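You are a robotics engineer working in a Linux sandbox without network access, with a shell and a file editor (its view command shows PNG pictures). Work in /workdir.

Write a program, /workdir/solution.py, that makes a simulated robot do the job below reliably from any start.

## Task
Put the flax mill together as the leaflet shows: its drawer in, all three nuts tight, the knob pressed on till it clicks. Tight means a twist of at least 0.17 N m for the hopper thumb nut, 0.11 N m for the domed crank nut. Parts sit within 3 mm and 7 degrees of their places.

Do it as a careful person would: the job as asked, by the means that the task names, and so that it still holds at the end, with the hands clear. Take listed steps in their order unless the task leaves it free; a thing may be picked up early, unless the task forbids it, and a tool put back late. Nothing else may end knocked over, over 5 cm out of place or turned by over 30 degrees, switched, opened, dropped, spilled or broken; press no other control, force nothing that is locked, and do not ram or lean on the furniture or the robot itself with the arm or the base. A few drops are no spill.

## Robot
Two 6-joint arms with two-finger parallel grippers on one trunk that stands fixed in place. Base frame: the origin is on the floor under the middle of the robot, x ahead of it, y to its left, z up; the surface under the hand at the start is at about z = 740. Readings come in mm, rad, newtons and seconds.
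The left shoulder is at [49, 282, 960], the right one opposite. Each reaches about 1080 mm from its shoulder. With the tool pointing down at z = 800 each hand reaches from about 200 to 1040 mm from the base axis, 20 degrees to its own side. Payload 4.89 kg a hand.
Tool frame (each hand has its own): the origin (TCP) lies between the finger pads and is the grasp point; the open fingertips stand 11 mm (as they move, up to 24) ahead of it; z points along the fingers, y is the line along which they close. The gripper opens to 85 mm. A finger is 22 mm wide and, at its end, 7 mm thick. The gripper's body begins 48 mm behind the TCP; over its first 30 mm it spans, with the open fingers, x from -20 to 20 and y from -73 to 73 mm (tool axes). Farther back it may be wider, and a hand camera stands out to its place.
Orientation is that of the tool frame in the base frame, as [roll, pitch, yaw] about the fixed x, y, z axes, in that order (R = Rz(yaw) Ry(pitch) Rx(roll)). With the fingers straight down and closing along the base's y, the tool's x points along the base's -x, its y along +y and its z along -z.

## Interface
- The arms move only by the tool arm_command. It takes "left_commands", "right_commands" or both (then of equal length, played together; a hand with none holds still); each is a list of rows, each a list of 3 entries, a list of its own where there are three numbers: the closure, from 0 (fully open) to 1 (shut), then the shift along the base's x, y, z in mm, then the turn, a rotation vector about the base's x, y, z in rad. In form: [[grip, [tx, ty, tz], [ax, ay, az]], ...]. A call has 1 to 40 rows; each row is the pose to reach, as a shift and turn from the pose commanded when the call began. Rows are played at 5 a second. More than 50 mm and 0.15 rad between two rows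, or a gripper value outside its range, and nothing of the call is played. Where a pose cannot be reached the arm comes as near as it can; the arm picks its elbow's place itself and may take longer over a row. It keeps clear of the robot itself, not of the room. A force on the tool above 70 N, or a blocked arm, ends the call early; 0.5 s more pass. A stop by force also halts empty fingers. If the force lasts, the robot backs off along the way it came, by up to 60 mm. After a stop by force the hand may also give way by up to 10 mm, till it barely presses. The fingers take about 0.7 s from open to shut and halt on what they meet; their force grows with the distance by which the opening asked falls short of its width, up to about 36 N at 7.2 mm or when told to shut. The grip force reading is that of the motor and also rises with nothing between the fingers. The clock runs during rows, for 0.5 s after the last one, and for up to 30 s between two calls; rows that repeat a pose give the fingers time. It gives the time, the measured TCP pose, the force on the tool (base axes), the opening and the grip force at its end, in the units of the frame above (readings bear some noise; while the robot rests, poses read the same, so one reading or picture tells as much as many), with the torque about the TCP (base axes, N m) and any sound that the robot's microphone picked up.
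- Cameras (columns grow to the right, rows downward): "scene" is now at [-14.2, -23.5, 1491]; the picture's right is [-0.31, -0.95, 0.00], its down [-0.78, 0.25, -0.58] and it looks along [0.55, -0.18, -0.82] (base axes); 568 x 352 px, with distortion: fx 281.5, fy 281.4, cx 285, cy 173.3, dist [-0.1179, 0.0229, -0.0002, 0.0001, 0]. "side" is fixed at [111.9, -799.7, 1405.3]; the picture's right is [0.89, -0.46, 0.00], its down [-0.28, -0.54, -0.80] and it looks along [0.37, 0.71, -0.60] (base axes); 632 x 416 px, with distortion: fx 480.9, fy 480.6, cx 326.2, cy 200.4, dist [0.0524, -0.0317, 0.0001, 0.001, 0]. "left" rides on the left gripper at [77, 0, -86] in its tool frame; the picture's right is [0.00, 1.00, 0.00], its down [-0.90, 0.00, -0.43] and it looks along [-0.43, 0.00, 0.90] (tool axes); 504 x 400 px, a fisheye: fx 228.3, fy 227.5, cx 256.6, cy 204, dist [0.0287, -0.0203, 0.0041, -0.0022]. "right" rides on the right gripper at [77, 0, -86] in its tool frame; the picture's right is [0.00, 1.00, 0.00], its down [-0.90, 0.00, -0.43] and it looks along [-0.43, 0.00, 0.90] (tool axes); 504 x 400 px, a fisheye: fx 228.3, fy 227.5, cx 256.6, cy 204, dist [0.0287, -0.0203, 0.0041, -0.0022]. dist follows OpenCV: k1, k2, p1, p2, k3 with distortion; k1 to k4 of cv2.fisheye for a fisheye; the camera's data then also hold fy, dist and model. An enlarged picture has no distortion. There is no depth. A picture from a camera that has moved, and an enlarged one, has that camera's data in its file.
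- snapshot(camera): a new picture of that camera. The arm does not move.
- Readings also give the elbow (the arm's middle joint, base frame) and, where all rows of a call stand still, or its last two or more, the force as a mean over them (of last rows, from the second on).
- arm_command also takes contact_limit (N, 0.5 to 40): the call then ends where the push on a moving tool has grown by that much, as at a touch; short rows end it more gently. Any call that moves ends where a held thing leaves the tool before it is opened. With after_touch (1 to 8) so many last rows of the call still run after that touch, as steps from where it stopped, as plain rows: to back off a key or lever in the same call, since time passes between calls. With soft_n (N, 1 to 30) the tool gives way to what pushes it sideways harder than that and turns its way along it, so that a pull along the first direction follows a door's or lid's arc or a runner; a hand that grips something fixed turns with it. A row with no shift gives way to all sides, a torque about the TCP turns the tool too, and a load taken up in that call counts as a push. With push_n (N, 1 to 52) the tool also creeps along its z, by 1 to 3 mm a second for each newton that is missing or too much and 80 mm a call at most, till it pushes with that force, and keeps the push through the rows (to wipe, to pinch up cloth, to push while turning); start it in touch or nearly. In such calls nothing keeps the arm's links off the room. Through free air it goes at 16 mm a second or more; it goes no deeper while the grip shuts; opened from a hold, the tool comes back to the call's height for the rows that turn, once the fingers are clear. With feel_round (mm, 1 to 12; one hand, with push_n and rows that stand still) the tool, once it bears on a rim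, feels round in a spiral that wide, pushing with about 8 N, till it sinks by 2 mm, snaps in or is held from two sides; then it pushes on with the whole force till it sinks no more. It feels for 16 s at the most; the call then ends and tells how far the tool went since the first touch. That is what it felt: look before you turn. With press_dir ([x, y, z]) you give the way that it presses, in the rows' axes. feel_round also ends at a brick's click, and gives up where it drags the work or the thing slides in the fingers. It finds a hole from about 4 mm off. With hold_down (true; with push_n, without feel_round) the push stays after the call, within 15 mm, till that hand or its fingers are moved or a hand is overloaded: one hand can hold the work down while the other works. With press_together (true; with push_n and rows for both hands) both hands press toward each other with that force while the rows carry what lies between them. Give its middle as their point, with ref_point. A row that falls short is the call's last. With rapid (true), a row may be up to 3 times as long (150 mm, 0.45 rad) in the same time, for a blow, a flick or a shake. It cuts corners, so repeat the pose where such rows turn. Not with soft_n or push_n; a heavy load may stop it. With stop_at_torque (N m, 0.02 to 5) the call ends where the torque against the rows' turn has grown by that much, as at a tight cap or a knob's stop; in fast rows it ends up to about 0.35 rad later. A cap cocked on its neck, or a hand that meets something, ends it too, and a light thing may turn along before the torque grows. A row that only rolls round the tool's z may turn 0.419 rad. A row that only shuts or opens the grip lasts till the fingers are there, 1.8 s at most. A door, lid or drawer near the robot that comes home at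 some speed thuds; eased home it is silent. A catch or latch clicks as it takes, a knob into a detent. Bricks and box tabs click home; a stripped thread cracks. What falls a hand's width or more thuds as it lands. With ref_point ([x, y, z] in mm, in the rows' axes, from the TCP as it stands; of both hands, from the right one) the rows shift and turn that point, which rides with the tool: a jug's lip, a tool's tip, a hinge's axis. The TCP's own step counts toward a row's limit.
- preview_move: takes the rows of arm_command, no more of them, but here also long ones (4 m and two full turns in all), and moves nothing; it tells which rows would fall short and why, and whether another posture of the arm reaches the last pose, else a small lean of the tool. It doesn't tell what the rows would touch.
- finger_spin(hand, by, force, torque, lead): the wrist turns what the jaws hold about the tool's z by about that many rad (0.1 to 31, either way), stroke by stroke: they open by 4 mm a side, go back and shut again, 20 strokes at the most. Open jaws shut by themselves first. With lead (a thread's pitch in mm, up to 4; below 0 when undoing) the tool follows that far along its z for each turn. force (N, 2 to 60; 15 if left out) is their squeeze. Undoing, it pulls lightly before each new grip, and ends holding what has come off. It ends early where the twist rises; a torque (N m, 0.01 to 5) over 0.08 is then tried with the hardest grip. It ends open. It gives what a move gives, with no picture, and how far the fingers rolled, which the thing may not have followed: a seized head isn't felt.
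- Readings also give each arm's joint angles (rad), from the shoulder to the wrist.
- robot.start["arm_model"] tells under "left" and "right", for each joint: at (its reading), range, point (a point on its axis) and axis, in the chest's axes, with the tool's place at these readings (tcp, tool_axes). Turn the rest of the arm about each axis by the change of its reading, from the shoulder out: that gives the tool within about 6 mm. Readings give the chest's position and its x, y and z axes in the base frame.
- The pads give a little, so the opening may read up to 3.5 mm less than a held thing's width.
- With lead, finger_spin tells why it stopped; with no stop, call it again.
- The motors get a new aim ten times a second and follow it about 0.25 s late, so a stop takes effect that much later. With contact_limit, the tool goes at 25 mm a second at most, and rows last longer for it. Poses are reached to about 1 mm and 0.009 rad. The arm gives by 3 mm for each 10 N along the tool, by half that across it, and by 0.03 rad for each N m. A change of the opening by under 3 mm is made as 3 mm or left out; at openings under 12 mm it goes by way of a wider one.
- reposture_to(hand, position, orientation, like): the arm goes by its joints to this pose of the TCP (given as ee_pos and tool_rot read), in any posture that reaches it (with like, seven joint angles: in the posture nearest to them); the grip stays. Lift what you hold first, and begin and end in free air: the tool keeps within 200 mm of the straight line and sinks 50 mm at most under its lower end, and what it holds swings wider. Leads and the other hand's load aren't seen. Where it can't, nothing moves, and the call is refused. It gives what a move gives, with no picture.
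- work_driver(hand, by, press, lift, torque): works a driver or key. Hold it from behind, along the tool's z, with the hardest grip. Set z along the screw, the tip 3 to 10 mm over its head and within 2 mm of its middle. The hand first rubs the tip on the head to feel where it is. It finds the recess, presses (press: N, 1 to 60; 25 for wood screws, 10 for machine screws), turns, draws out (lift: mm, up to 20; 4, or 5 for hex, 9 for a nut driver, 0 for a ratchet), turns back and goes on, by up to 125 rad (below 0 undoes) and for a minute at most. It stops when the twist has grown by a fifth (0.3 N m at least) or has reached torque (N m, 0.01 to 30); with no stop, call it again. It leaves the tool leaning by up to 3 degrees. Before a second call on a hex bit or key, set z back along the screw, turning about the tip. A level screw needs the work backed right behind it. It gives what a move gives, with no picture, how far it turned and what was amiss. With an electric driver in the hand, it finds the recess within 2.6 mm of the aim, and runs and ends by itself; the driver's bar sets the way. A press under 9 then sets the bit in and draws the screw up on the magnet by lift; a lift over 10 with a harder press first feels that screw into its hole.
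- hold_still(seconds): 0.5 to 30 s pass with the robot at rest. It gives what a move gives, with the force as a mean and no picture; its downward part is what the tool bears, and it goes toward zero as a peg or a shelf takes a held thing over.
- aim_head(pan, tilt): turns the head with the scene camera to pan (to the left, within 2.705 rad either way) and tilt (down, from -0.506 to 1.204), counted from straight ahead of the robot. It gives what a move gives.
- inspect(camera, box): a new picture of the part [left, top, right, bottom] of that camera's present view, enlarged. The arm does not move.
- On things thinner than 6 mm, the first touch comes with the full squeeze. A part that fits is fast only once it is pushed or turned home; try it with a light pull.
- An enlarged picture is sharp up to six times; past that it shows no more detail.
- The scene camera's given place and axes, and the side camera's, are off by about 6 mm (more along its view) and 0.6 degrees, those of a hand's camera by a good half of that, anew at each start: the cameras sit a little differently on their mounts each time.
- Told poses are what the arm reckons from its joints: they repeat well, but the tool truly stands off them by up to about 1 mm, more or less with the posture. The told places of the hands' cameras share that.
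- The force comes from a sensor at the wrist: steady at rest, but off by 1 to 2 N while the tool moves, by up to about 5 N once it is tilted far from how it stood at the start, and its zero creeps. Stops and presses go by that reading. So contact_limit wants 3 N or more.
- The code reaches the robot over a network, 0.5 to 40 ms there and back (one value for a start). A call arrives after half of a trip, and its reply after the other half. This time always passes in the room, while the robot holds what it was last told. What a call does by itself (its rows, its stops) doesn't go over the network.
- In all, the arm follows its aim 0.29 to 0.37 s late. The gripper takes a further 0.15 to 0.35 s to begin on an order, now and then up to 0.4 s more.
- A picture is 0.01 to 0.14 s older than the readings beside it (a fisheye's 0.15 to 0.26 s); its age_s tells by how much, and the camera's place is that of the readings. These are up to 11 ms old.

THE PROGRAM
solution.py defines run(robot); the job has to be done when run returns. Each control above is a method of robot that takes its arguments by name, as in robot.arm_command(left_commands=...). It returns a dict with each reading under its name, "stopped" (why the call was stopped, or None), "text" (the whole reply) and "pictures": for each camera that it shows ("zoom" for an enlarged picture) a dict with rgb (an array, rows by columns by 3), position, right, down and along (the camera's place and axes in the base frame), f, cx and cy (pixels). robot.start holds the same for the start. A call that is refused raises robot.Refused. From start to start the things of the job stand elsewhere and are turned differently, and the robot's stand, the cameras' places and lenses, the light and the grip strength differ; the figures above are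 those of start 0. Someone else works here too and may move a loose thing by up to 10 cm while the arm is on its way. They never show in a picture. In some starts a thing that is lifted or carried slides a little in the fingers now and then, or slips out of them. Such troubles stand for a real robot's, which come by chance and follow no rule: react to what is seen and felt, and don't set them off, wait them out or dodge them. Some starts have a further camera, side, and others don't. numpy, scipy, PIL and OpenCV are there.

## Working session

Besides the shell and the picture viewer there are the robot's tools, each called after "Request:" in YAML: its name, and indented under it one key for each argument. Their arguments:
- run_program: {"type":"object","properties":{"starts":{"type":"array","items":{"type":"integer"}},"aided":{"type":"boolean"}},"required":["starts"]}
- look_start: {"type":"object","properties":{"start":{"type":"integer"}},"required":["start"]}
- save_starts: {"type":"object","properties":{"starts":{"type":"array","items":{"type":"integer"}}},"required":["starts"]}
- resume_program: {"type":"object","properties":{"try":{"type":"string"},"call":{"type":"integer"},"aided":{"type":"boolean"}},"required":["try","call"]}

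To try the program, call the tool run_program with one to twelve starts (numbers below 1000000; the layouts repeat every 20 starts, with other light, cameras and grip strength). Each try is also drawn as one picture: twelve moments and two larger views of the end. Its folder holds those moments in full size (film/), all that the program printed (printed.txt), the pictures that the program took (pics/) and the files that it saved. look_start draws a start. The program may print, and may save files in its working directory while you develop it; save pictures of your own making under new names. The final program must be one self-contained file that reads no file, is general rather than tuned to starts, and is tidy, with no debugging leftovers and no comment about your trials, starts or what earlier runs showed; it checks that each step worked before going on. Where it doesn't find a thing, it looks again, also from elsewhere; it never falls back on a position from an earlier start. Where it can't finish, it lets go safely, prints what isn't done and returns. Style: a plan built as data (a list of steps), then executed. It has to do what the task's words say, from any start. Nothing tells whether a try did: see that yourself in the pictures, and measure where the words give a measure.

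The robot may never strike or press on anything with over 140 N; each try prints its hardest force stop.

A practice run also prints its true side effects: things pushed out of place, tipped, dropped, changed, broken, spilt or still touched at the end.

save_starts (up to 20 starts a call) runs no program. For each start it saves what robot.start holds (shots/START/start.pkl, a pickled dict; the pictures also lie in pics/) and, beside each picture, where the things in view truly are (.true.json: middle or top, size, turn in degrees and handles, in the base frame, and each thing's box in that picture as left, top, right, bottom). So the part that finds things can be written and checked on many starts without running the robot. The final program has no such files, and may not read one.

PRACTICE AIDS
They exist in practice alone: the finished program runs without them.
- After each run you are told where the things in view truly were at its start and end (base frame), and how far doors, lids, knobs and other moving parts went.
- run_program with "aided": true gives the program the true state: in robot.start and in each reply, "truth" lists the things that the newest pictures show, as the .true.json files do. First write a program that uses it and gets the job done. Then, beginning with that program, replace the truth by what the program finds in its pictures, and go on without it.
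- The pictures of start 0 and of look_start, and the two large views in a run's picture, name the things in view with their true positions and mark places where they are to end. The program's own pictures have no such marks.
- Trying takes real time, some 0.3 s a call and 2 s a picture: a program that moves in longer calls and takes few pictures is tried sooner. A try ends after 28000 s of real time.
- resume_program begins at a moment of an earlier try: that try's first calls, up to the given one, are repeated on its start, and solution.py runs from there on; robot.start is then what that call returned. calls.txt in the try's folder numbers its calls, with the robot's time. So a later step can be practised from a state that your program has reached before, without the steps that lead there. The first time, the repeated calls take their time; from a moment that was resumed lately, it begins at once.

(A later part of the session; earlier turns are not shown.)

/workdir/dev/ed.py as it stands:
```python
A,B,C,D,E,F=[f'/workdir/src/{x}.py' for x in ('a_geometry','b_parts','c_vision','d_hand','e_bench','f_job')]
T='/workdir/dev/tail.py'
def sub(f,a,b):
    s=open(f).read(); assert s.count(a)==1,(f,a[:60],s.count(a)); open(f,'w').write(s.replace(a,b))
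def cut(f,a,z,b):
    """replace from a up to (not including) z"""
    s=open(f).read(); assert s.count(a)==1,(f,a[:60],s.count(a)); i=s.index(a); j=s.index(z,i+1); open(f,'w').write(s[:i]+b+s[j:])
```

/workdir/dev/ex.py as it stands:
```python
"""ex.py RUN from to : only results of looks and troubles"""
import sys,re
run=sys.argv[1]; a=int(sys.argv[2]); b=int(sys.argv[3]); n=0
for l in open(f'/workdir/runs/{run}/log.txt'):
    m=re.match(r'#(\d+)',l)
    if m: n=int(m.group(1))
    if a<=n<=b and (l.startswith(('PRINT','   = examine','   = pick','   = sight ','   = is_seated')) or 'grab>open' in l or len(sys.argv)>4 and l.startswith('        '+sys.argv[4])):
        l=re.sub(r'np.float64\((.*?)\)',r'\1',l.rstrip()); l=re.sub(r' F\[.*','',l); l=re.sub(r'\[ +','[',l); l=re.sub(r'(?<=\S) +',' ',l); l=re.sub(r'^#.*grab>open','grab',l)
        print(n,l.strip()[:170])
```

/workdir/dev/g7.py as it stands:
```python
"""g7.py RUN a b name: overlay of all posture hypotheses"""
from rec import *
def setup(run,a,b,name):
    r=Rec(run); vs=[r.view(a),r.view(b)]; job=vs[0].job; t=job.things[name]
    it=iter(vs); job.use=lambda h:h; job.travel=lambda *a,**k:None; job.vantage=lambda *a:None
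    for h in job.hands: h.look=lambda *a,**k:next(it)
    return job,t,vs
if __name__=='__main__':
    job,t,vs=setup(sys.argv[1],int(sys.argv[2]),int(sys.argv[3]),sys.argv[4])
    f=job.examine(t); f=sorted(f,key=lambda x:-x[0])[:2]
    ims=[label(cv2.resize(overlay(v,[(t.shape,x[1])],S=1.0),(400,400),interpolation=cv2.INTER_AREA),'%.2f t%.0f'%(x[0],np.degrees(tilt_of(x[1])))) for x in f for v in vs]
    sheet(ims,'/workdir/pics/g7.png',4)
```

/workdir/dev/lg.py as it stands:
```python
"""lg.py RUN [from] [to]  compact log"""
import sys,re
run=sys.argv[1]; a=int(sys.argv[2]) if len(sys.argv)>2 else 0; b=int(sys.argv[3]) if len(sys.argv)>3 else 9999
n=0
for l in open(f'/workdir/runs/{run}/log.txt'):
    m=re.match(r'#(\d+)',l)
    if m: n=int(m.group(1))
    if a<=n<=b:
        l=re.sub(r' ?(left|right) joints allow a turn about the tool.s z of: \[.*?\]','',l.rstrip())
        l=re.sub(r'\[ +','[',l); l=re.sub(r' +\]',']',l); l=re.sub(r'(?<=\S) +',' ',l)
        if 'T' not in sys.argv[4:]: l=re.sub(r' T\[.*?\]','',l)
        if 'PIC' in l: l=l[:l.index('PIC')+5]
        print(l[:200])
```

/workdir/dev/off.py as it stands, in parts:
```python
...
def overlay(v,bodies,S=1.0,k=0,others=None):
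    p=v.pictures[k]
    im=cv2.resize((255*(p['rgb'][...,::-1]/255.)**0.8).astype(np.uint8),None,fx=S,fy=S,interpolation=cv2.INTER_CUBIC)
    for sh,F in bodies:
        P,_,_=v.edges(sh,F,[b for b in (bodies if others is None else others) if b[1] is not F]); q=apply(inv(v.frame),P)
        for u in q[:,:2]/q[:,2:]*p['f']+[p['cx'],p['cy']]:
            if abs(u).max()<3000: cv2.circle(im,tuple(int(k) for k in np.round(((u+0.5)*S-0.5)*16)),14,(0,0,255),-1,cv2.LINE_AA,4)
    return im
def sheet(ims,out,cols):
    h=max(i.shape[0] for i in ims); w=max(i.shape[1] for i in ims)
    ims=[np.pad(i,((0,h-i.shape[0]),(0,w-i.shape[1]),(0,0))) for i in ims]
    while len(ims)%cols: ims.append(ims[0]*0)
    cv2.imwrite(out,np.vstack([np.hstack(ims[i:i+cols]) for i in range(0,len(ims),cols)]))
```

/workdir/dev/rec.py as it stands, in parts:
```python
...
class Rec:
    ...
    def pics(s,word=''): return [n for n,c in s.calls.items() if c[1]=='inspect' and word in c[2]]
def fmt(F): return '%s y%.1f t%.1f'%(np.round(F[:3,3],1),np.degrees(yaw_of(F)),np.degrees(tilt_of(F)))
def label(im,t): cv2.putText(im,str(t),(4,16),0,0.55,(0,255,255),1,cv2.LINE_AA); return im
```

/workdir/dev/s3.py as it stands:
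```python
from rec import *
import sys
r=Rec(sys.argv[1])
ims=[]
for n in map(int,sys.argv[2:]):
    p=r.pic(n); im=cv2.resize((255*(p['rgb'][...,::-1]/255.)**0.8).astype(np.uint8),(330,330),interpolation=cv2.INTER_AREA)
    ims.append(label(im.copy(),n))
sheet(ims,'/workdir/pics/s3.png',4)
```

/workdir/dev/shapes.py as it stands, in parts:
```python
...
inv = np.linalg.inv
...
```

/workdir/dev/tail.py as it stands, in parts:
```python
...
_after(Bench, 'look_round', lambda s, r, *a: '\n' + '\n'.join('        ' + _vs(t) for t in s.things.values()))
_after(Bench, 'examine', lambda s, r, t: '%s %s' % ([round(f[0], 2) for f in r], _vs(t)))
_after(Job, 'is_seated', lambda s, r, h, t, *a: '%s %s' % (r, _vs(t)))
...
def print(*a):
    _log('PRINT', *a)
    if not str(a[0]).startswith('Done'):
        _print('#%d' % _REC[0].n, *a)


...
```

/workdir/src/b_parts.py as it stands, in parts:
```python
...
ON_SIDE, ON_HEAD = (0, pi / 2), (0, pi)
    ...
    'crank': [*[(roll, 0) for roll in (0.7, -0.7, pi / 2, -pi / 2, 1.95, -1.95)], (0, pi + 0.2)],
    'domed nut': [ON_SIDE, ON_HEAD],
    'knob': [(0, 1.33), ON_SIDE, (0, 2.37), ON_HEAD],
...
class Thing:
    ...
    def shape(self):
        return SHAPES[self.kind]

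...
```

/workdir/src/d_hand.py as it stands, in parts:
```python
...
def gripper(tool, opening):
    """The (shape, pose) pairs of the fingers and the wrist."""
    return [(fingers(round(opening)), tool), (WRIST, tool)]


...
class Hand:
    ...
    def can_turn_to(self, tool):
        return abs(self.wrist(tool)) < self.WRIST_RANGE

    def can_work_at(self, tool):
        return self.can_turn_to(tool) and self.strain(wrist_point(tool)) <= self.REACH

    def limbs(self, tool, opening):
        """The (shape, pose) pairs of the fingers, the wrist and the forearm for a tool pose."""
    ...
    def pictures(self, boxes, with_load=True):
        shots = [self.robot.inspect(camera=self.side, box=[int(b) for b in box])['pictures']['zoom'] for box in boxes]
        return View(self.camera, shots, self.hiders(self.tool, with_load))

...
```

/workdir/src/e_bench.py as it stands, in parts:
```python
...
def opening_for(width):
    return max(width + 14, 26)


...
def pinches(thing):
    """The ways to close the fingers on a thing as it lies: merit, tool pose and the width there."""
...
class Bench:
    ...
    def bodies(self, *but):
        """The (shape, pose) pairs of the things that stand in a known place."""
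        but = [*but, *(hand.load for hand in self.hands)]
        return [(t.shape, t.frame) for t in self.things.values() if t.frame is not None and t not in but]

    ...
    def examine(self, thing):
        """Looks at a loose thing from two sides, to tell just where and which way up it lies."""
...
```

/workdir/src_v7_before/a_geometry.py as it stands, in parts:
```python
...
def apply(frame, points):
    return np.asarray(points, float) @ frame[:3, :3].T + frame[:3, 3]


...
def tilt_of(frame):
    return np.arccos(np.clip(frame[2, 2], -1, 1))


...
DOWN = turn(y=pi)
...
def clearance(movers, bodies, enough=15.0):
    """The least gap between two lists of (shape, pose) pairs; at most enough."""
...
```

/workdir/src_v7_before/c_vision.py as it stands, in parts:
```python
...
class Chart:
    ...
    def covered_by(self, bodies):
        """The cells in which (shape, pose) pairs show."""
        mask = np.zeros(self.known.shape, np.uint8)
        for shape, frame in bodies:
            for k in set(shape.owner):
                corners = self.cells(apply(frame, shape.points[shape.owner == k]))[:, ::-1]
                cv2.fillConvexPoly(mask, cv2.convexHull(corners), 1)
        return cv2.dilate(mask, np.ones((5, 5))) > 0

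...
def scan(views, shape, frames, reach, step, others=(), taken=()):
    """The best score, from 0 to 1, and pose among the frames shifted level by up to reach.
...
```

Request:
run_program:
  starts: [3,12,13,14]
  aided: true

```text
start 3: the program ran to its end; ended at 2051 s after 1708 calls; force stops 0; side effects: none; picture: runs/031_start3/film.png
truly, at the start (base frame, mm): mill body middle [584.0, -66.0, 789.0], turned -98.0 degrees; burr ring middle [377.0, -25.0, 751.0], turned -154.0 degrees; burr spindle middle [679.0, -52.0, 792.0], turned 14.0 degrees; mill hopper middle [616.0, 140.0, 766.0], turned -110.0 degrees; flanged bush middle [504.0, -216.0, 751.0], turned 20.0 degrees; hopper cover middle [388.0, -147.0, 744.0], turned -82.0 degrees; spacer collar middle [513.0, -338.0, 745.0], turned 176.0 degrees; mill crank middle [381.0, -348.0, 752.0], turned 85.0 degrees; meal drawer middle [460.0, 212.0, 761.0], turned -176.0 degrees; hopper thumb nut middle [679.0, -178.0, 747.0], turned 75.0 degrees; hopper thumb nut middle [623.0, -258.0, 747.0], turned 70.0 degrees; domed crank nut middle [545.0, -233.0, 749.0], turned 1.0 degrees; crank knob middle [596.0, -311.0, 756.0], turned 165.0 degrees; leaflet middle [850.0, -72.0, 873.0], turned -87.0 degrees
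truly, at the end (base frame, mm): mill body middle [584.0, -66.0, 789.0], turned -98.0 degrees; burr ring middle [401.0, 100.0, 751.0], turned 76.0 degrees; burr spindle middle [700.0, -161.0, 792.0], turned -180.0 degrees; mill hopper middle [621.0, 160.0, 766.0], turned -90.0 degrees; flanged bush middle [506.0, -278.0, 751.0], turned 13.0 degrees; hopper cover middle [400.0, -201.0, 744.0], turned 63.0 degrees; spacer collar middle [540.0, -461.0, 745.0], turned -161.0 degrees; mill crank middle [420.0, -319.0, 752.0], turned 90.0 degrees; meal drawer middle [660.0, -361.0, 761.0], turned -180.0 degrees; hopper thumb nut middle [643.0, -115.0, 747.0], turned 120.0 degrees; hopper thumb nut middle [621.0, -260.0, 747.0], turned 163.0 degrees; domed crank nut middle [541.0, -274.0, 749.0], turned -104.0 degrees; crank knob middle [559.0, -221.0, 756.0], turned -132.0 degrees; leaflet middle [850.0, -72.0, 873.0], turned -87.0 degrees
RESULT domed nut tilt 149
#201 drop thumb nut: there is no room for the fingers at the thumb nut.
#267 drop thumb nut: there is no room for the fingers at the thumb nut.
RESULT thumb nut tilt 1
#417 drop bush: there is no room for the fingers at the bush.
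#483 drop bush: there is no room for the fingers at the bush.
#549 drop bush: there is no room for the fingers at the bush.
#615 drop bush: there is no room for the fingers at the bush.
#681 drop bush: there is no room for the fingers at the bush.
FAILED drop bush
RESULT knob tilt 0
RESULT collar tilt 0
RESULT cover tilt 0
RESULT ring tilt 0
#1281 drop spindle: the spindle could not be picked up.
RESULT spindle tilt 0
RESULT crank tilt 0
RESULT hopper tilt 0
RESULT drawer tilt 0
last step 11 calls 1708 clock 2051.3 MB 319

start 12: the program ran to its end; ended at 2217 s after 1719 calls; force stops 0; side effects: none; picture: runs/031_start12/film.png
truly, at the start (base frame, mm): mill body middle [474.0, 55.0, 789.0], turned -161.0 degrees; burr ring middle [365.0, 201.0, 751.0], turned 148.0 degrees; burr spindle middle [336.0, 17.0, 792.0], turned 132.0 degrees; mill hopper middle [552.0, 264.0, 766.0], turned -94.0 degrees; flanged bush middle [632.0, -54.0, 751.0], turned 4.0 degrees; hopper cover middle [608.0, -240.0, 744.0], turned 99.0 degrees; spacer collar middle [422.0, -75.0, 745.0], turned 82.0 degrees; mill crank middle [565.0, -110.0, 752.0], turned -24.0 degrees; meal drawer middle [405.0, 342.0, 761.0], turned 62.0 degrees; hopper thumb nut middle [518.0, -212.0, 747.0], turned -110.0 degrees; hopper thumb nut middle [342.0, 105.0, 747.0], turned 134.0 degrees; domed crank nut middle [318.0, -45.0, 749.0], turned -173.0 degrees; crank knob middle [424.0, -256.0, 756.0], turned -102.0 degrees; leaflet middle [804.0, 34.0, 873.0], turned -92.0 degrees
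truly, at the end (base frame, mm): mill body middle [474.0, 55.0, 789.0], turned -161.0 degrees; burr ring middle [368.0, -131.0, 762.0], turned 67.0 degrees; burr spindle middle [320.0, 18.0, 792.0], turned 135.0 degrees; mill hopper middle [639.0, 400.0, 766.0], turned -90.0 degrees; flanged bush middle [640.0, -60.0, 751.0], turned 98.0 degrees; hopper cover middle [600.0, -280.0, 744.0], turned 91.0 degrees; spacer collar middle [442.0, -145.0, 754.0], turned 160.0 degrees; mill crank middle [500.0, -100.0, 752.0], turned -45.0 degrees; meal drawer middle [380.0, 319.0, 761.0], turned 0.0 degrees; hopper thumb nut middle [518.0, -212.0, 747.0], turned -110.0 degrees; hopper thumb nut middle [421.0, 439.0, 747.0], turned 76.0 degrees; domed crank nut middle [341.0, -61.0, 749.0], turned -157.0 degrees; crank knob middle [440.0, -219.0, 756.0], turned 53.0 degrees
RESULT domed nut tilt 0
RESULT thumb nut tilt 2
RESULT bush tilt 0
RESULT knob tilt 0
#584 drop collar: the collar is not where it was.
#648 drop collar: the collar is not where it was.
#736 drop collar: the collar is not where it was.
#802 drop collar: there is no room for the fingers at the collar.
#866 drop collar: the collar is not where it was.
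FAILED drop collar
RESULT cover tilt 0
#1049 drop ring: the ring is not where it was.
#1113 drop ring: the ring is not where it was.
#1177 drop ring: the ring is not where it was.
#1241 drop ring: the ring is not where it was.
#1305 drop ring: the ring is not where it was.
FAILED drop ring
RESULT spindle tilt 1
RESULT crank tilt 0
RESULT hopper tilt 0
RESULT drawer tilt 0
last step 11 calls 1719 clock 2217.3 MB 342

start 13: the program ran to its end; ended at 1806 s after 1461 calls; force stops 0; side effects: none; picture: runs/031_start13/film.png
truly, at the start (base frame, mm): mill body middle [566.0, 18.0, 789.0], turned -169.0 degrees; burr ring middle [420.0, 150.0, 751.0], turned 86.0 degrees; burr spindle middle [447.0, 260.0, 792.0], turned -66.0 degrees; mill hopper middle [551.0, 274.0, 766.0], turned -106.0 degrees; flanged bush middle [337.0, 153.0, 751.0], turned -91.0 degrees; hopper cover middle [406.0, -49.0, 744.0], turned -15.0 degrees; spacer collar middle [508.0, 157.0, 745.0], turned -153.0 degrees; mill crank middle [690.0, -156.0, 752.0], turned 83.0 degrees; meal drawer middle [591.0, 499.0, 761.0], turned 125.0 degrees; hopper thumb nut middle [400.0, -263.0, 747.0], turned -94.0 degrees; hopper thumb nut middle [585.0, 137.0, 747.0], turned 22.0 degrees; domed crank nut middle [445.0, -191.0, 749.0], turned -53.0 degrees; crank knob middle [520.0, -213.0, 756.0], turned 92.0 degrees; leaflet middle [809.0, 158.0, 873.0], turned -96.0 degrees
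truly, at the end (base frame, mm): mill body middle [566.0, 18.0, 789.0], turned -169.0 degrees; burr ring middle [419.0, 360.0, 751.0], turned 16.0 degrees; burr spindle middle [439.0, 260.0, 792.0], turned -179.0 degrees; mill hopper middle [600.0, 339.0, 766.0], turned -90.0 degrees; flanged bush middle [379.0, 221.0, 751.0], turned -152.0 degrees; hopper cover middle [400.0, -59.0, 744.0], turned -14.0 degrees; spacer collar middle [379.0, 19.0, 745.0], turned -88.0 degrees; mill crank middle [681.0, -278.0, 752.0], turned 90.0 degrees; meal drawer middle [520.0, 500.0, 761.0], turned 45.0 degrees; hopper thumb nut middle [400.0, -263.0, 747.0], turned -94.0 degrees; hopper thumb nut middle [661.0, 239.0, 747.0], turned -90.0 degrees; domed crank nut middle [460.0, -320.0, 749.0], turned -71.0 degrees; crank knob middle [580.0, -259.0, 756.0], turned -118.0 degrees; leaflet middle [809.0, 158.0, 873.0], turned -96.0 degrees; orange ring cup middle [390.0, -770.0, 754.0], turned -90.0 degrees; pink ring cup middle [495.0, -770.0, 754.0], turned -90.0 degrees
RESULT domed nut tilt 1
RESULT thumb nut tilt 0
#334 drop bush: the fingers did not close on the bush.
RESULT bush tilt 0
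RESULT knob tilt 0
#612 drop collar: the collar is not where it was.
#676 drop collar: the collar is not where it was.
RESULT collar tilt 0
RESULT cover tilt 0
#930 drop ring: the ring is not where it was.
#994 drop ring: the ring is not where it was.
RESULT ring tilt 0
RESULT spindle tilt 0
RESULT crank tilt 0
RESULT hopper tilt 0
RESULT drawer tilt 0
last step 11 calls 1461 clock 1806.1 MB 334

start 14: the program ran to its end; ended at 1987 s after 1471 calls; force stops 0; side effects: none; picture: runs/031_start14/film.png
truly, at the start (base frame, mm): mill body middle [420.0, 66.0, 789.0], turned 9.0 degrees; burr ring middle [349.0, 183.0, 751.0], turned 70.0 degrees; burr spindle middle [652.0, 65.0, 792.0], turned 1.0 degrees; mill hopper middle [541.0, 310.0, 766.0], turned 64.0 degrees; flanged bush middle [570.0, -114.0, 751.0], turned 61.0 degrees; hopper cover middle [480.0, -151.0, 744.0], turned 98.0 degrees; spacer collar middle [552.0, 103.0, 745.0], turned -45.0 degrees; mill crank middle [355.0, -82.0, 752.0], turned -54.0 degrees; meal drawer middle [393.0, 310.0, 761.0], turned -12.0 degrees; hopper thumb nut middle [623.0, -65.0, 747.0], turned 91.0 degrees; hopper thumb nut middle [444.0, -215.0, 747.0], turned 62.0 degrees; domed crank nut middle [578.0, -8.0, 749.0], turned 144.0 degrees; crank knob middle [646.0, -118.0, 756.0], turned -142.0 degrees; leaflet middle [801.0, 64.0, 873.0], turned -89.0 degrees
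truly, at the end (base frame, mm): mill body middle [420.0, 66.0, 789.0], turned 9.0 degrees; burr ring middle [460.0, 439.0, 751.0], turned -133.0 degrees; burr spindle middle [640.0, 80.0, 792.0], turned 180.0 degrees; mill hopper middle [540.0, 280.0, 766.0], turned 90.0 degrees; flanged bush middle [561.0, -200.0, 751.0], turned -164.0 degrees; hopper cover middle [380.0, -180.0, 744.0], turned -134.0 degrees; spacer collar middle [640.0, 199.0, 745.0], turned 102.0 degrees; mill crank middle [700.0, 380.0, 752.0], turned 90.0 degrees; meal drawer middle [561.0, 499.0, 761.0], turned 45.0 degrees; hopper thumb nut middle [639.0, -201.0, 747.0], turned -180.0 degrees; hopper thumb nut middle [444.0, -215.0, 747.0], turned 62.0 degrees; domed crank nut middle [586.0, -16.0, 749.0], turned -46.0 degrees; crank knob middle [634.0, -79.0, 756.0], turned -161.0 degrees
#159 drop domed nut: the domed nut could not be picked up.
RESULT domed nut tilt 1
RESULT thumb nut tilt 1
RESULT bush tilt 0
RESULT knob tilt 0
RESULT collar tilt 0
RESULT cover tilt 0
RESULT ring tilt 0
RESULT spindle tilt 0
#1108 drop crank: the fingers met something on the way down to the crank.
RESULT crank tilt 0
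RESULT hopper tilt 0
RESULT drawer tilt 0
last step 11 calls 1471 clock 1987.5 MB 299
```

```bash
cd /workdir/dev && sed -i "s/^        print(n,l.strip()\[:170\])/        l=re.sub(r'examine \\\\[(.*?)\\\\]',lambda m:'examine '+' '.join(x.strip()[1:] for x in sorted(m.group(1).split(','),key=float)[::-1][:3]),l); print(n,l.strip()[:150])/" ex.py && python3 ex.py 031_start3 60 135 | grep -v 'sight True'; python3 ex.py 031_start3 170 300 | grep -v 'sight True'; python3 ex.py 031_start3 380 490 | grep -v 'sight True';  python3 ex.py 031_start3 1080 1330 | grep -v 'sight True'
```

```text
63 grab R1 [545.9 -232.8 767.2] y15 o24.1
64 = pick True score 0.47 domed nut [545.3 -232.6 740. ] y14.9 t0.0 ERR [0.3 0.4 0. ] y0.0 tt1 HOLD [0.8 0.1 18.2]
75 PRINT DROPPED domed nut
115 = examine .32 .32 .28 domed nut [563.6 -305. 740. ] y180.0 t0.0 ERR [1.6 0. 5. ] y0.0 tt149
126 grab R1 [564.4 -305.7 767.4] y-15 o24.8
127 = pick True score 0.32 domed nut [564.8 -305.2 740. ] y-15.0 t0.0 ERR [2.8 -0.2 5. ] y0.0 tt149 HOLD [2.5 0.1 17.4]
199 = examine .42 .42 .31 thumb nut [643.5 -114.7 754.3] y0.0 t180.0 ERR [0.5 0.3 14.3] y0.0 tt180
201 PRINT drop thumb nut: there is no room for the fingers at the thumb nut.
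265 = examine .42 .42 .33 thumb nut [643.6 -114.9 754.3] y180.0 t180.0 ERR [0.6 0.1 14.3] y0.0 tt180
267 PRINT drop thumb nut: there is no room for the fingers at the thumb nut.
415 = examine .29 .28 .24 bush [508.7 -288.5 751.2] y102.4 t90.0 ERR [2.7 -10.5 15.2] y0.0 tt90
417 PRINT drop bush: there is no room for the fingers at the bush.
481 = examine .37 .27 .21 bush [508.6 -288. 751.2] y102.5 t90.0 ERR [2.6 -10. 15.2] y0.0 tt90
483 PRINT drop bush: there is no room for the fingers at the bush.
1111 = examine .36 .27 .21 spindle [710.5 -174.8 754.5] y-68.5 t96.3 ERR [-18.5 49.2 29.5] y-7.5 tt95
1119 grab R1 [725.4 -211.5 772.3] y-69 o9.4
1133 = examine .38 .37 .29 spindle [684.4 -209. 754.5] y88.6 t96.3 ERR [2.4 -51. 29.5] y-6.4 tt95
1141 grab R1 [685. -176.2 768.1] y89 o10.1
1155 = examine .37 .37 .29 spindle [683.5 -239.9 754.5] y90.1 t96.3 ERR [3.5 -50.9 29.5] y-6.9 tt95
1163 grab R1 [683.5 -197.5 767.7] y-90 o10.1
1177 = examine .38 .38 .3 spindle [674.7 -216.4 754.5] y90.8 t96.3 ERR [-3.3 -56.4 29.5] y-8.2 tt95
1185 grab R1 [674.5 -178.5 769. ] y-89 o9.4
1199 = examine .37 .36 .28 spindle [683.8 -227.8 754.5] y87.3 t96.3 ERR [0.8 -50.8 29.5] y-6.7 tt95
1207 grab R1 [685.8 -190.4 769.1] y87 o9.4
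1221 = examine .36 .34 .29 spindle [683.2 -224.3 754.5] y90.1 t96.3 ERR [3.2 -51.3 29.5] y-6.9 tt95
1229 grab R1 [682.9 -186.5 768.8] y90 o10.1
1243 = examine .37 .36 .28 spindle [673.6 -228.7 754.5] y91.1 t96.3 ERR [-3.4 -54.7 29.5] y-8.9 tt95
1251 grab R1 [672.5 -188.8 773.4] y91 o9.4
1265 = examine .38 .37 .28 spindle [684.3 -210. 754.5] y87.8 t96.3 ERR [1.3 -51. 29.5] y-6.2 tt95
1273 grab R1 [685.7 -177. 767.8] y88 o10.1
1281 PRINT drop spindle: the spindle could not be picked up.
```

```bash
cd /workdir/dev && python3 lg.py 031_start3 1111 1143 | grep -v PIC | cut -c1-170; python3 lg.py 031_start3 199 201| cut -c1-200;  python3 s3.py 031_start3 115 199 415 1111
```

```text
   = examine [np.float64(0.1), np.float64(0.08), np.float64(0.1), np.float64(0.08), np.float64(0.36), np.float64(0.27), np.float64(0.21), np.float64(0.14)] spindle [710.5
#1113 t1208 _run>drop>move_aside>park>travel R19 [399.6 -499.7 1089.9] y0 o84.7 F[-0.2 0.2 -0.4]
#1116 t1212 _run>drop>move_aside>travel R17 [725.2 -211.5 798.7] y-69 o26.2 F[-0.4 -0.5 -0.1]
#1118 t1215 _run>drop>move_aside>grab R4 [725.4 -211.4 772.4] y-69 o26.2 F[0. -1. 0.5] contact=5
#1119 t1216 _run>drop>move_aside>grab>open R1 [725.4 -211.5 772.3] y-69 o9.4 F[-0.8 -1. 0.3]
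#1122 t1224 _run>drop>move_aside>put_down>travel R36 [678.9 -226.6 805.8] y90 o9.4 F[-0.3 -3.2 0.5]
#1124 t1226 _run>drop>move_aside>put_down R1 [679.5 -226.3 789.3] y90 o9.4 F[0.1 -3. 1.7] contact=4 STOP 1 (right): TOUCH
#1125 t1227 _run>drop>move_aside>put_down>release>open R1 [679.5 -226.3 789.3] y90 o22.8 F[-0.4 -3.3 1.1]
#1127 t1231 _run>drop>move_aside>put_down>come_up>travel R15 [680.1 -416. 886.2] y90 o22.8 F[0. -0.2 0.1]
#1129 t1233 _run>drop>move_aside>examine>travel R7 [679.8 -199.7 911.3] y120 o85.0 F[0.2 -0.5 -0.6]
#1132 t1237 _run>drop>move_aside>examine>travel R17 [679.8 -200.1 897.5] y0 o85.0 F[-0.3 -0.4 -0.1]
   = examine [np.float64(0.13), np.float64(0.1), np.float64(0.13), np.float64(0.1), np.float64(0.38), np.float64(0.28), np.float64(0.37), np.float64(0.29)] spindle [684.4
#1135 t1248 _run>drop>move_aside>park>travel R10 [400. -499.6 1090.6] y0 o85.0 F[-0.6 -0.6 -0.1]
#1138 t1253 _run>drop>move_aside>travel R19 [685.5 -176.2 798.4] y89 o26.2 F[-0.2 -1.4 0.5]
#1140 t1255 _run>drop>move_aside>grab R4 [685.1 -176.2 768.] y89 o26.2 F[0.2 -0.9 0.6] contact=5
#1141 t1256 _run>drop>move_aside>grab>open R1 [685. -176.2 768.1] y89 o10.1 F[-0.1 -1.1 0.5]
#199 t204 _run>drop>move_aside>examine PIC r
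   = examine [np.float64(0.31), np.float64(0.25), np.float64(0.31), np.float64(0.25), np.float64(0.27), np.float64(0.2), np.float64(0.27), np.float64(0.19), np.float64(0.19), np.float64(0.14), np.floa
#201 t214 _run>drop>move_aside>park>travel R11 [399.3 -499.9 1089.7] y0 o85.0 F[0.2 -0.3 -0.3]
PRINT drop thumb nut: there is no room for the fingers at the thumb nut.
```

View /workdir/pics/s3.png

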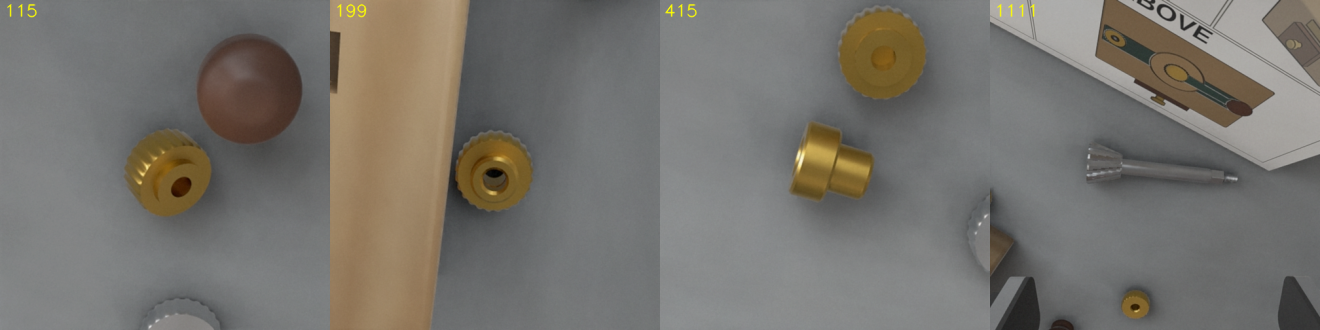

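```bash
cd /workdir/dev && sed -i "s/\[round(f\[0\], 2) for f in r\]/sorted([round(float(f[0]), 2) for f in r])[::-1][:4]/" tail.py && cat > k2.py <<'E'
"""k2.py RUN a b name : why pinches are rejected"""
from g7 import *
from collections import Counter
job,t,vs=setup(sys.argv[1],int(sys.argv[2]),int(sys.argv[3]),sys.argv[4])
job.examine(t); print(fmt(t.frame))
ways=sorted(pinches(t),key=lambda w:-w[0]); names={id(x.shape):x.kind for x in job.things.values()}
for hand in job.hands:
    C=Counter()
    for m,tool,w in ways:
        p=round(np.degrees(tilt_of(tool@DOWN)))
        if not hand.can_turn_to(tool): why='wrist'
        elif not hand.can_work_at(tool): why='strain'
        elif min(clearance(gripper(tool,x),[(t.shape,t.frame)],1) for x in(w+3,opening_for(w)))<=0.5: why='self'
        else:
            g=min((clearance([l],[b],6),['fingers','wrist','arm'][i],names[id(b[0])]) for i,l in enumerate(hand.limbs(tool,opening_for(w))) for b in job.bodies(t))
            why='OK' if g[0]>5 else 'ok' if g[0]>1.5 else g[1][0]+'-'+g[2]
        C[(round(m/2)*2,p,why)]+=1
    print(hand.side,list(C.items())[:22])
E
python3 k2.py 031_start3 1130 1133 spindle; python3 lg.py 031_start3 194 199 | grep PIC;  python3 k2.py 031_start3 196 199 "thumb nut"
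```

```text
[ 684.4 -209.   754.5] y88.6 t96.3
left [((-2, 45, 'self'), 2), ((-2, 52, 'f-body'), 2), ((-2, 45, 'f-body'), 2), ((-4, 45, 'f-body'), 4), ((-4, 52, 'f-body'), 2), ((-4, 37, 'f-body'), 8), ((-4, 37, 'self'), 4), ((-6, 28, 'self'), 6), ((-6, 28, 'f-body'), 6), ((-8, 15, 'f-body'), 10), ((-8, 15, 'self'), 4), ((-10, 15, 'f-body'), 4), ((-10, 15, 'self'), 2), ((-12, 0, 'strain'), 12), ((-12, 0, 'f-body'), 18), ((-16, 15, 'strain'), 20), ((-20, 28, 'strain'), 12), ((-22, 37, 'strain'), 12), ((-24, 45, 'strain'), 2), ((-26, 45, 'strain'), 6), ((-26, 52, 'strain'), 2), ((-28, 52, 'strain'), 2)]
right [((-2, 45, 'self'), 2), ((-2, 52, 'f-body'), 2), ((-2, 45, 'f-body'), 2), ((-4, 45, 'f-body'), 4), ((-4, 52, 'f-body'), 2), ((-4, 37, 'f-body'), 8), ((-4, 37, 'self'), 4), ((-6, 28, 'self'), 6), ((-6, 28, 'f-body'), 6), ((-8, 15, 'f-body'), 10), ((-8, 15, 'self'), 4), ((-10, 15, 'f-body'), 4), ((-10, 15, 'self'), 2), ((-12, 0, 'f-body'), 22), ((-12, 0, 'self'), 8), ((-16, 15, 'OK'), 10), ((-16, 15, 'ok'), 2), ((-16, 15, 'self'), 4), ((-16, 15, 'f-body'), 4), ((-20, 28, 'self'), 2), ((-20, 28, 'OK'), 8), ((-20, 28, 'f-body'), 2)]
#196 t198 _run>drop>move_aside>examine PIC r
#199 t204 _run>drop>move_aside>examine PIC r
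[ 643.5 -114.7  754.3] y0.0 t180.0
left [((-26, 52, 'strain'), 7), ((-26, 52, 'f-body'), 7), ((-26, 52, 'wrist'), 2), ((-26, 45, 'strain'), 12), ((-26, 45, 'f-body'), 17), ((-26, 45, 'wrist'), 3), ((-26, 37, 'strain'), 4), ((-26, 37, 'f-body'), 9), ((-26, 37, 'wrist'), 2), ((-26, 37, 'w-body'), 1), ((-28, 37, 'strain'), 6), ((-28, 37, 'f-body'), 9), ((-28, 37, 'wrist'), 1), ((-28, 28, 'strain'), 3), ((-28, 28, 'f-body'), 11), ((-28, 28, 'wrist'), 2), ((-30, 28, 'strain'), 5), ((-30, 28, 'f-body'), 10), ((-30, 28, 'wrist'), 1), ((-30, 15, 'f-body'), 27), ((-30, 15, 'wrist'), 4), ((-30, 15, 'f-spindle'), 1)]
right [((-26, 52, 'f-body'), 15), ((-26, 52, 'wrist'), 1), ((-26, 45, 'f-body'), 28), ((-26, 45, 'wrist'), 3), ((-26, 45, 'f-spindle'), 1), ((-26, 37, 'f-body'), 13), ((-26, 37, 'wrist'), 2), ((-26, 37, 'w-body'), 1), ((-28, 37, 'f-body'), 13), ((-28, 37, 'f-spindle'), 2), ((-28, 37, 'wrist'), 1), ((-28, 28, 'f-body'), 14), ((-28, 28, 'f-spindle'), 1), ((-28, 28, 'wrist'), 1), ((-30, 28, 'f-body'), 14), ((-30, 28, 'f-spindle'), 1), ((-30, 28, 'wrist'), 1), ((-30, 15, 'f-body'), 29), ((-30, 15, 'f-spindle'), 1), ((-30, 15, 'wrist'), 2), ((-32, 15, 'f-body'), 29), ((-32, 15, 'f-spindle'), 1)]
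```

```bash
cd /workdir/dev && python3 ex.py 031_start12 540 870 collar | grep -v 'sight True'; python3 ex.py 031_start12 1000 1180 ring | grep -v 'sight True';  python3 ex.py 031_start13 290 340 bush| grep -v 'sight True'; python3 ex.py 031_start13 570 760 collar | grep -v 'sight True'; python3 ex.py 031_start13 890 1060 ring | grep -v 'sight True'; python3 s3.py 031_start12 584 648 1049 1113
```

```text
544 PRINT DROPPED collar
576 collar [419.6 307.1 753.2] y-130.0 t90.0 ERR [-22.4 452.1 17.2] y0.0 tt90
584 PRINT drop collar: the collar is not where it was.
640 collar [447.7 -142.1 753.2] y-112.1 t90.0 ERR [5.7 2.9 17.2] y0.0 tt90
648 PRINT drop collar: the collar is not where it was.
728 collar [516.2 -214.4 740. ] y-0.0 t0.0 ERR [74.2 -69.4 4. ] y0.0 tt90
736 PRINT drop collar: the collar is not where it was.
792 collar [365.7 339.7 753.2] y-118.5 t90.0 ERR [-76.3 484.7 17.2] y0.0 tt90
800 = examine .39 .3 .21 collar [363.6 346.1 753.2] y-118.5 t90.0 ERR [-78.4 491.1 17.2] y0.0 tt90
802 PRINT drop collar: there is no room for the fingers at the collar.
858 collar [350.7 202.9 753.2] y173.2 t90.0 ERR [-91.3 347.9 17.2] y0.0 tt90
866 PRINT drop collar: the collar is not where it was.
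1017 ring [335.8 120.4 762.3] y85.5 t180.0 ERR [0.8 1.4 22.3] y0.5 tt180
1025 = examine .44 .44 .35 ring [335.6 119.9 762.3] y84.8 t180.0 ERR [0.6 0.9 22.3] y-0.2 tt180
1033 grab L1 [323.9 116. 765.3] y-163 o43.6
1049 PRINT drop ring: the ring is not where it was.
1105 ring [415.2 322.3 762.2] y-123.1 t90.0 ERR [47.2 453.3 30.2] y-10.1 tt90
1113 PRINT drop ring: the ring is not where it was.
1169 ring [385.3 339.9 762.2] y-120.5 t90.0 ERR [17.3 470.9 30.2] y-7.5 tt90
1177 PRINT drop ring: the ring is not where it was.
318 bush [357.6 270.9 751.2] y-92.2 t90.0 ERR [2.6 9.9 13.2] y0.0 tt90
326 = examine .39 .29 .21 bush [357.8 271.7 751.2] y-98.1 t90.0 ERR [2.8 10.7 13.2] y0.0 tt90
333 grab L1 [353.4 242.1 766.1] y-98 o0.0
334 grab L1 [353.4 242.1 766.1] y-98 o35.9
334 PRINT drop bush: the fingers did not close on the bush.
572 PRINT DROPPED collar
604 collar [610.4 484.1 753.2] y-56.4 t90.0 ERR [280.4 469.1 15.2] y0.0 tt90
612 PRINT drop collar: the collar is not where it was.
668 collar [546.3 465.5 753.2] y-146.3 t90.0 ERR [216.3 450.5 15.2] y0.0 tt90
676 PRINT drop collar: the collar is not where it was.
732 collar [325.8 11.5 753.2] y31.3 t90.0 ERR [-4.2 -3.5 15.2] y0.0 tt90
740 = examine .28 .25 .2 collar [326.4 13.2 751.4] y32.5 t88.5 ERR [-3.6 -1.8 13.4] y0.0 tt90
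746 grab L1 [343.9 24.5 766.4] y32 o26.9
760 = examine .42 .42 .37 collar [379. 20.1 740. ] y0.0 t0.0 ERR [-0. 0.1 -0. ] y0.0 tt0
890 PRINT DROPPED ring
922 ring [610.6 463.8 762.2] y119.4 t90.0 ERR [214.6 280.8 25.2] y-61.6 tt90
930 PRINT drop ring: the ring is not where it was.
986 ring [550.5 466.4 762.2] y-159.3 t90.0 ERR [154.5 283.4 25.2] y19.7 tt90
994 PRINT drop ring: the ring is not where it was.
1050 ring [392.7 172.9 762.2] y87.3 t90.0 ERR [-3.3 -10.1 25.2] y86.3 tt90
1058 = examine .34 .33 .27 ring [397.3 171.8 762.2] y92.5 t90.0 ERR [1.3 -11.2 25.2] y-88.5 tt90
```

View /workdir/pics/s3.png

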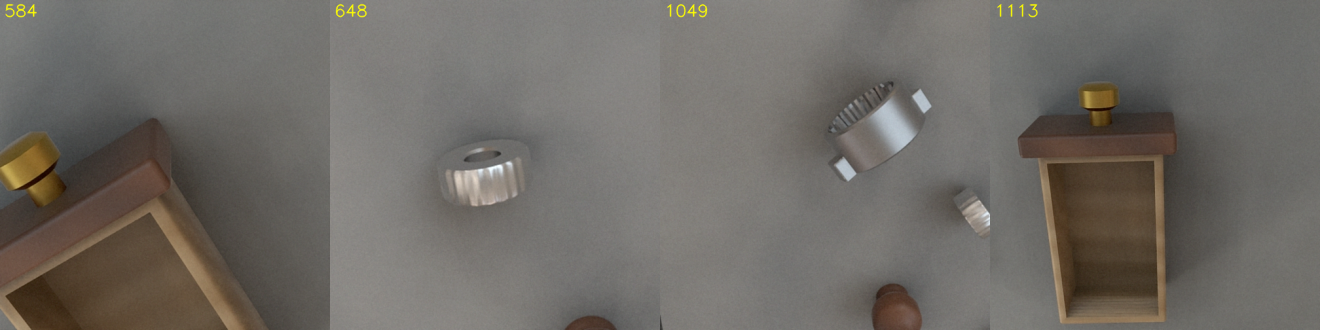

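```bash
cd /workdir/dev && python3 - <<'E'
from ed import *
sub(C,"""        return cv2.dilate(mask, np.ones((5, 5))) > 0""","""        return cv2.dilate(mask, np.ones((2 * max(2, round(4 / self.step)) + 1,) * 2)) > 0""")
sub(B,"'domed nut': [ON_SIDE, ON_HEAD],","'domed nut': [ON_SIDE, (0, 2.6), ON_HEAD],")
E
cat > g10.py <<'E'
from g7 import *
ims=[]
for a in sys.argv[1:]:
    run,n,name=a.split(':'); run=run[:3]+'_start'+run[3:]; r=Rec(run); ns=r.pics('examine'); b=int(n); a=ns[ns.index(b)-1]
    job,t,vs=setup(run,a,b,name); prog.SEEN=0
    f=sorted(job.examine(t),key=lambda x:-x[0]); size=norm(t.shape.high-t.shape.low)/2
    print(run,b,name,[('%.2f'%x[0],round(np.degrees(tilt_of(x[1])))) for x in f[:4]],[[round(scan([v],t.shape,[t.frame],0,s,job.bodies(t))[0],2) for v in vs] for s in (0.3,0.5,0.8,1.2)])
    for v in vs:
        im=overlay(v,[(t.shape,t.frame)]); q=apply(inv(v.frame),t.middle); p=v.pictures[0]; u=q[:2]/q[2]*p['f']+[p['cx'],p['cy']]; h=int(1.3*size/q[2]*p['f'])
        ims.append(label(cv2.resize(cv2.getRectSubPix(im,(2*h,2*h),tuple(map(float,u))),(300,300),interpolation=cv2.INTER_AREA),b))
sheet(ims,'/workdir/pics/g7.png',4)
E
python3 g10.py 03112:648:collar 03112:1049:ring 03113:740:collar 03113:326:bush
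```

```text
031_start12 648 collar [('0.24', 90), ('0.22', 90), ('0.18', 90), ('0.15', 0)] [[0.26, 0.3], [0.25, 0.3], [0.22, 0.27], [0.2, 0.22]]
031_start12 1049 ring [('0.23', 90), ('0.18', 89), ('0.16', 90), ('0.16', 0)] [[0.18, 0.18], [0.2, 0.19], [0.21, 0.21], [0.19, 0.22]]
031_start13 740 collar [('0.28', 89), ('0.25', 90), ('0.20', 90), ('0.16', 90)] [[0.45, 0.21], [0.46, 0.26], [0.45, 0.29], [0.42, 0.33]]
031_start13 326 bush [('0.39', 90), ('0.29', 89), ('0.21', 90), ('0.20', 69)] [[0.42, 0.28], [0.39, 0.29], [0.38, 0.3], [0.36, 0.3]]
```

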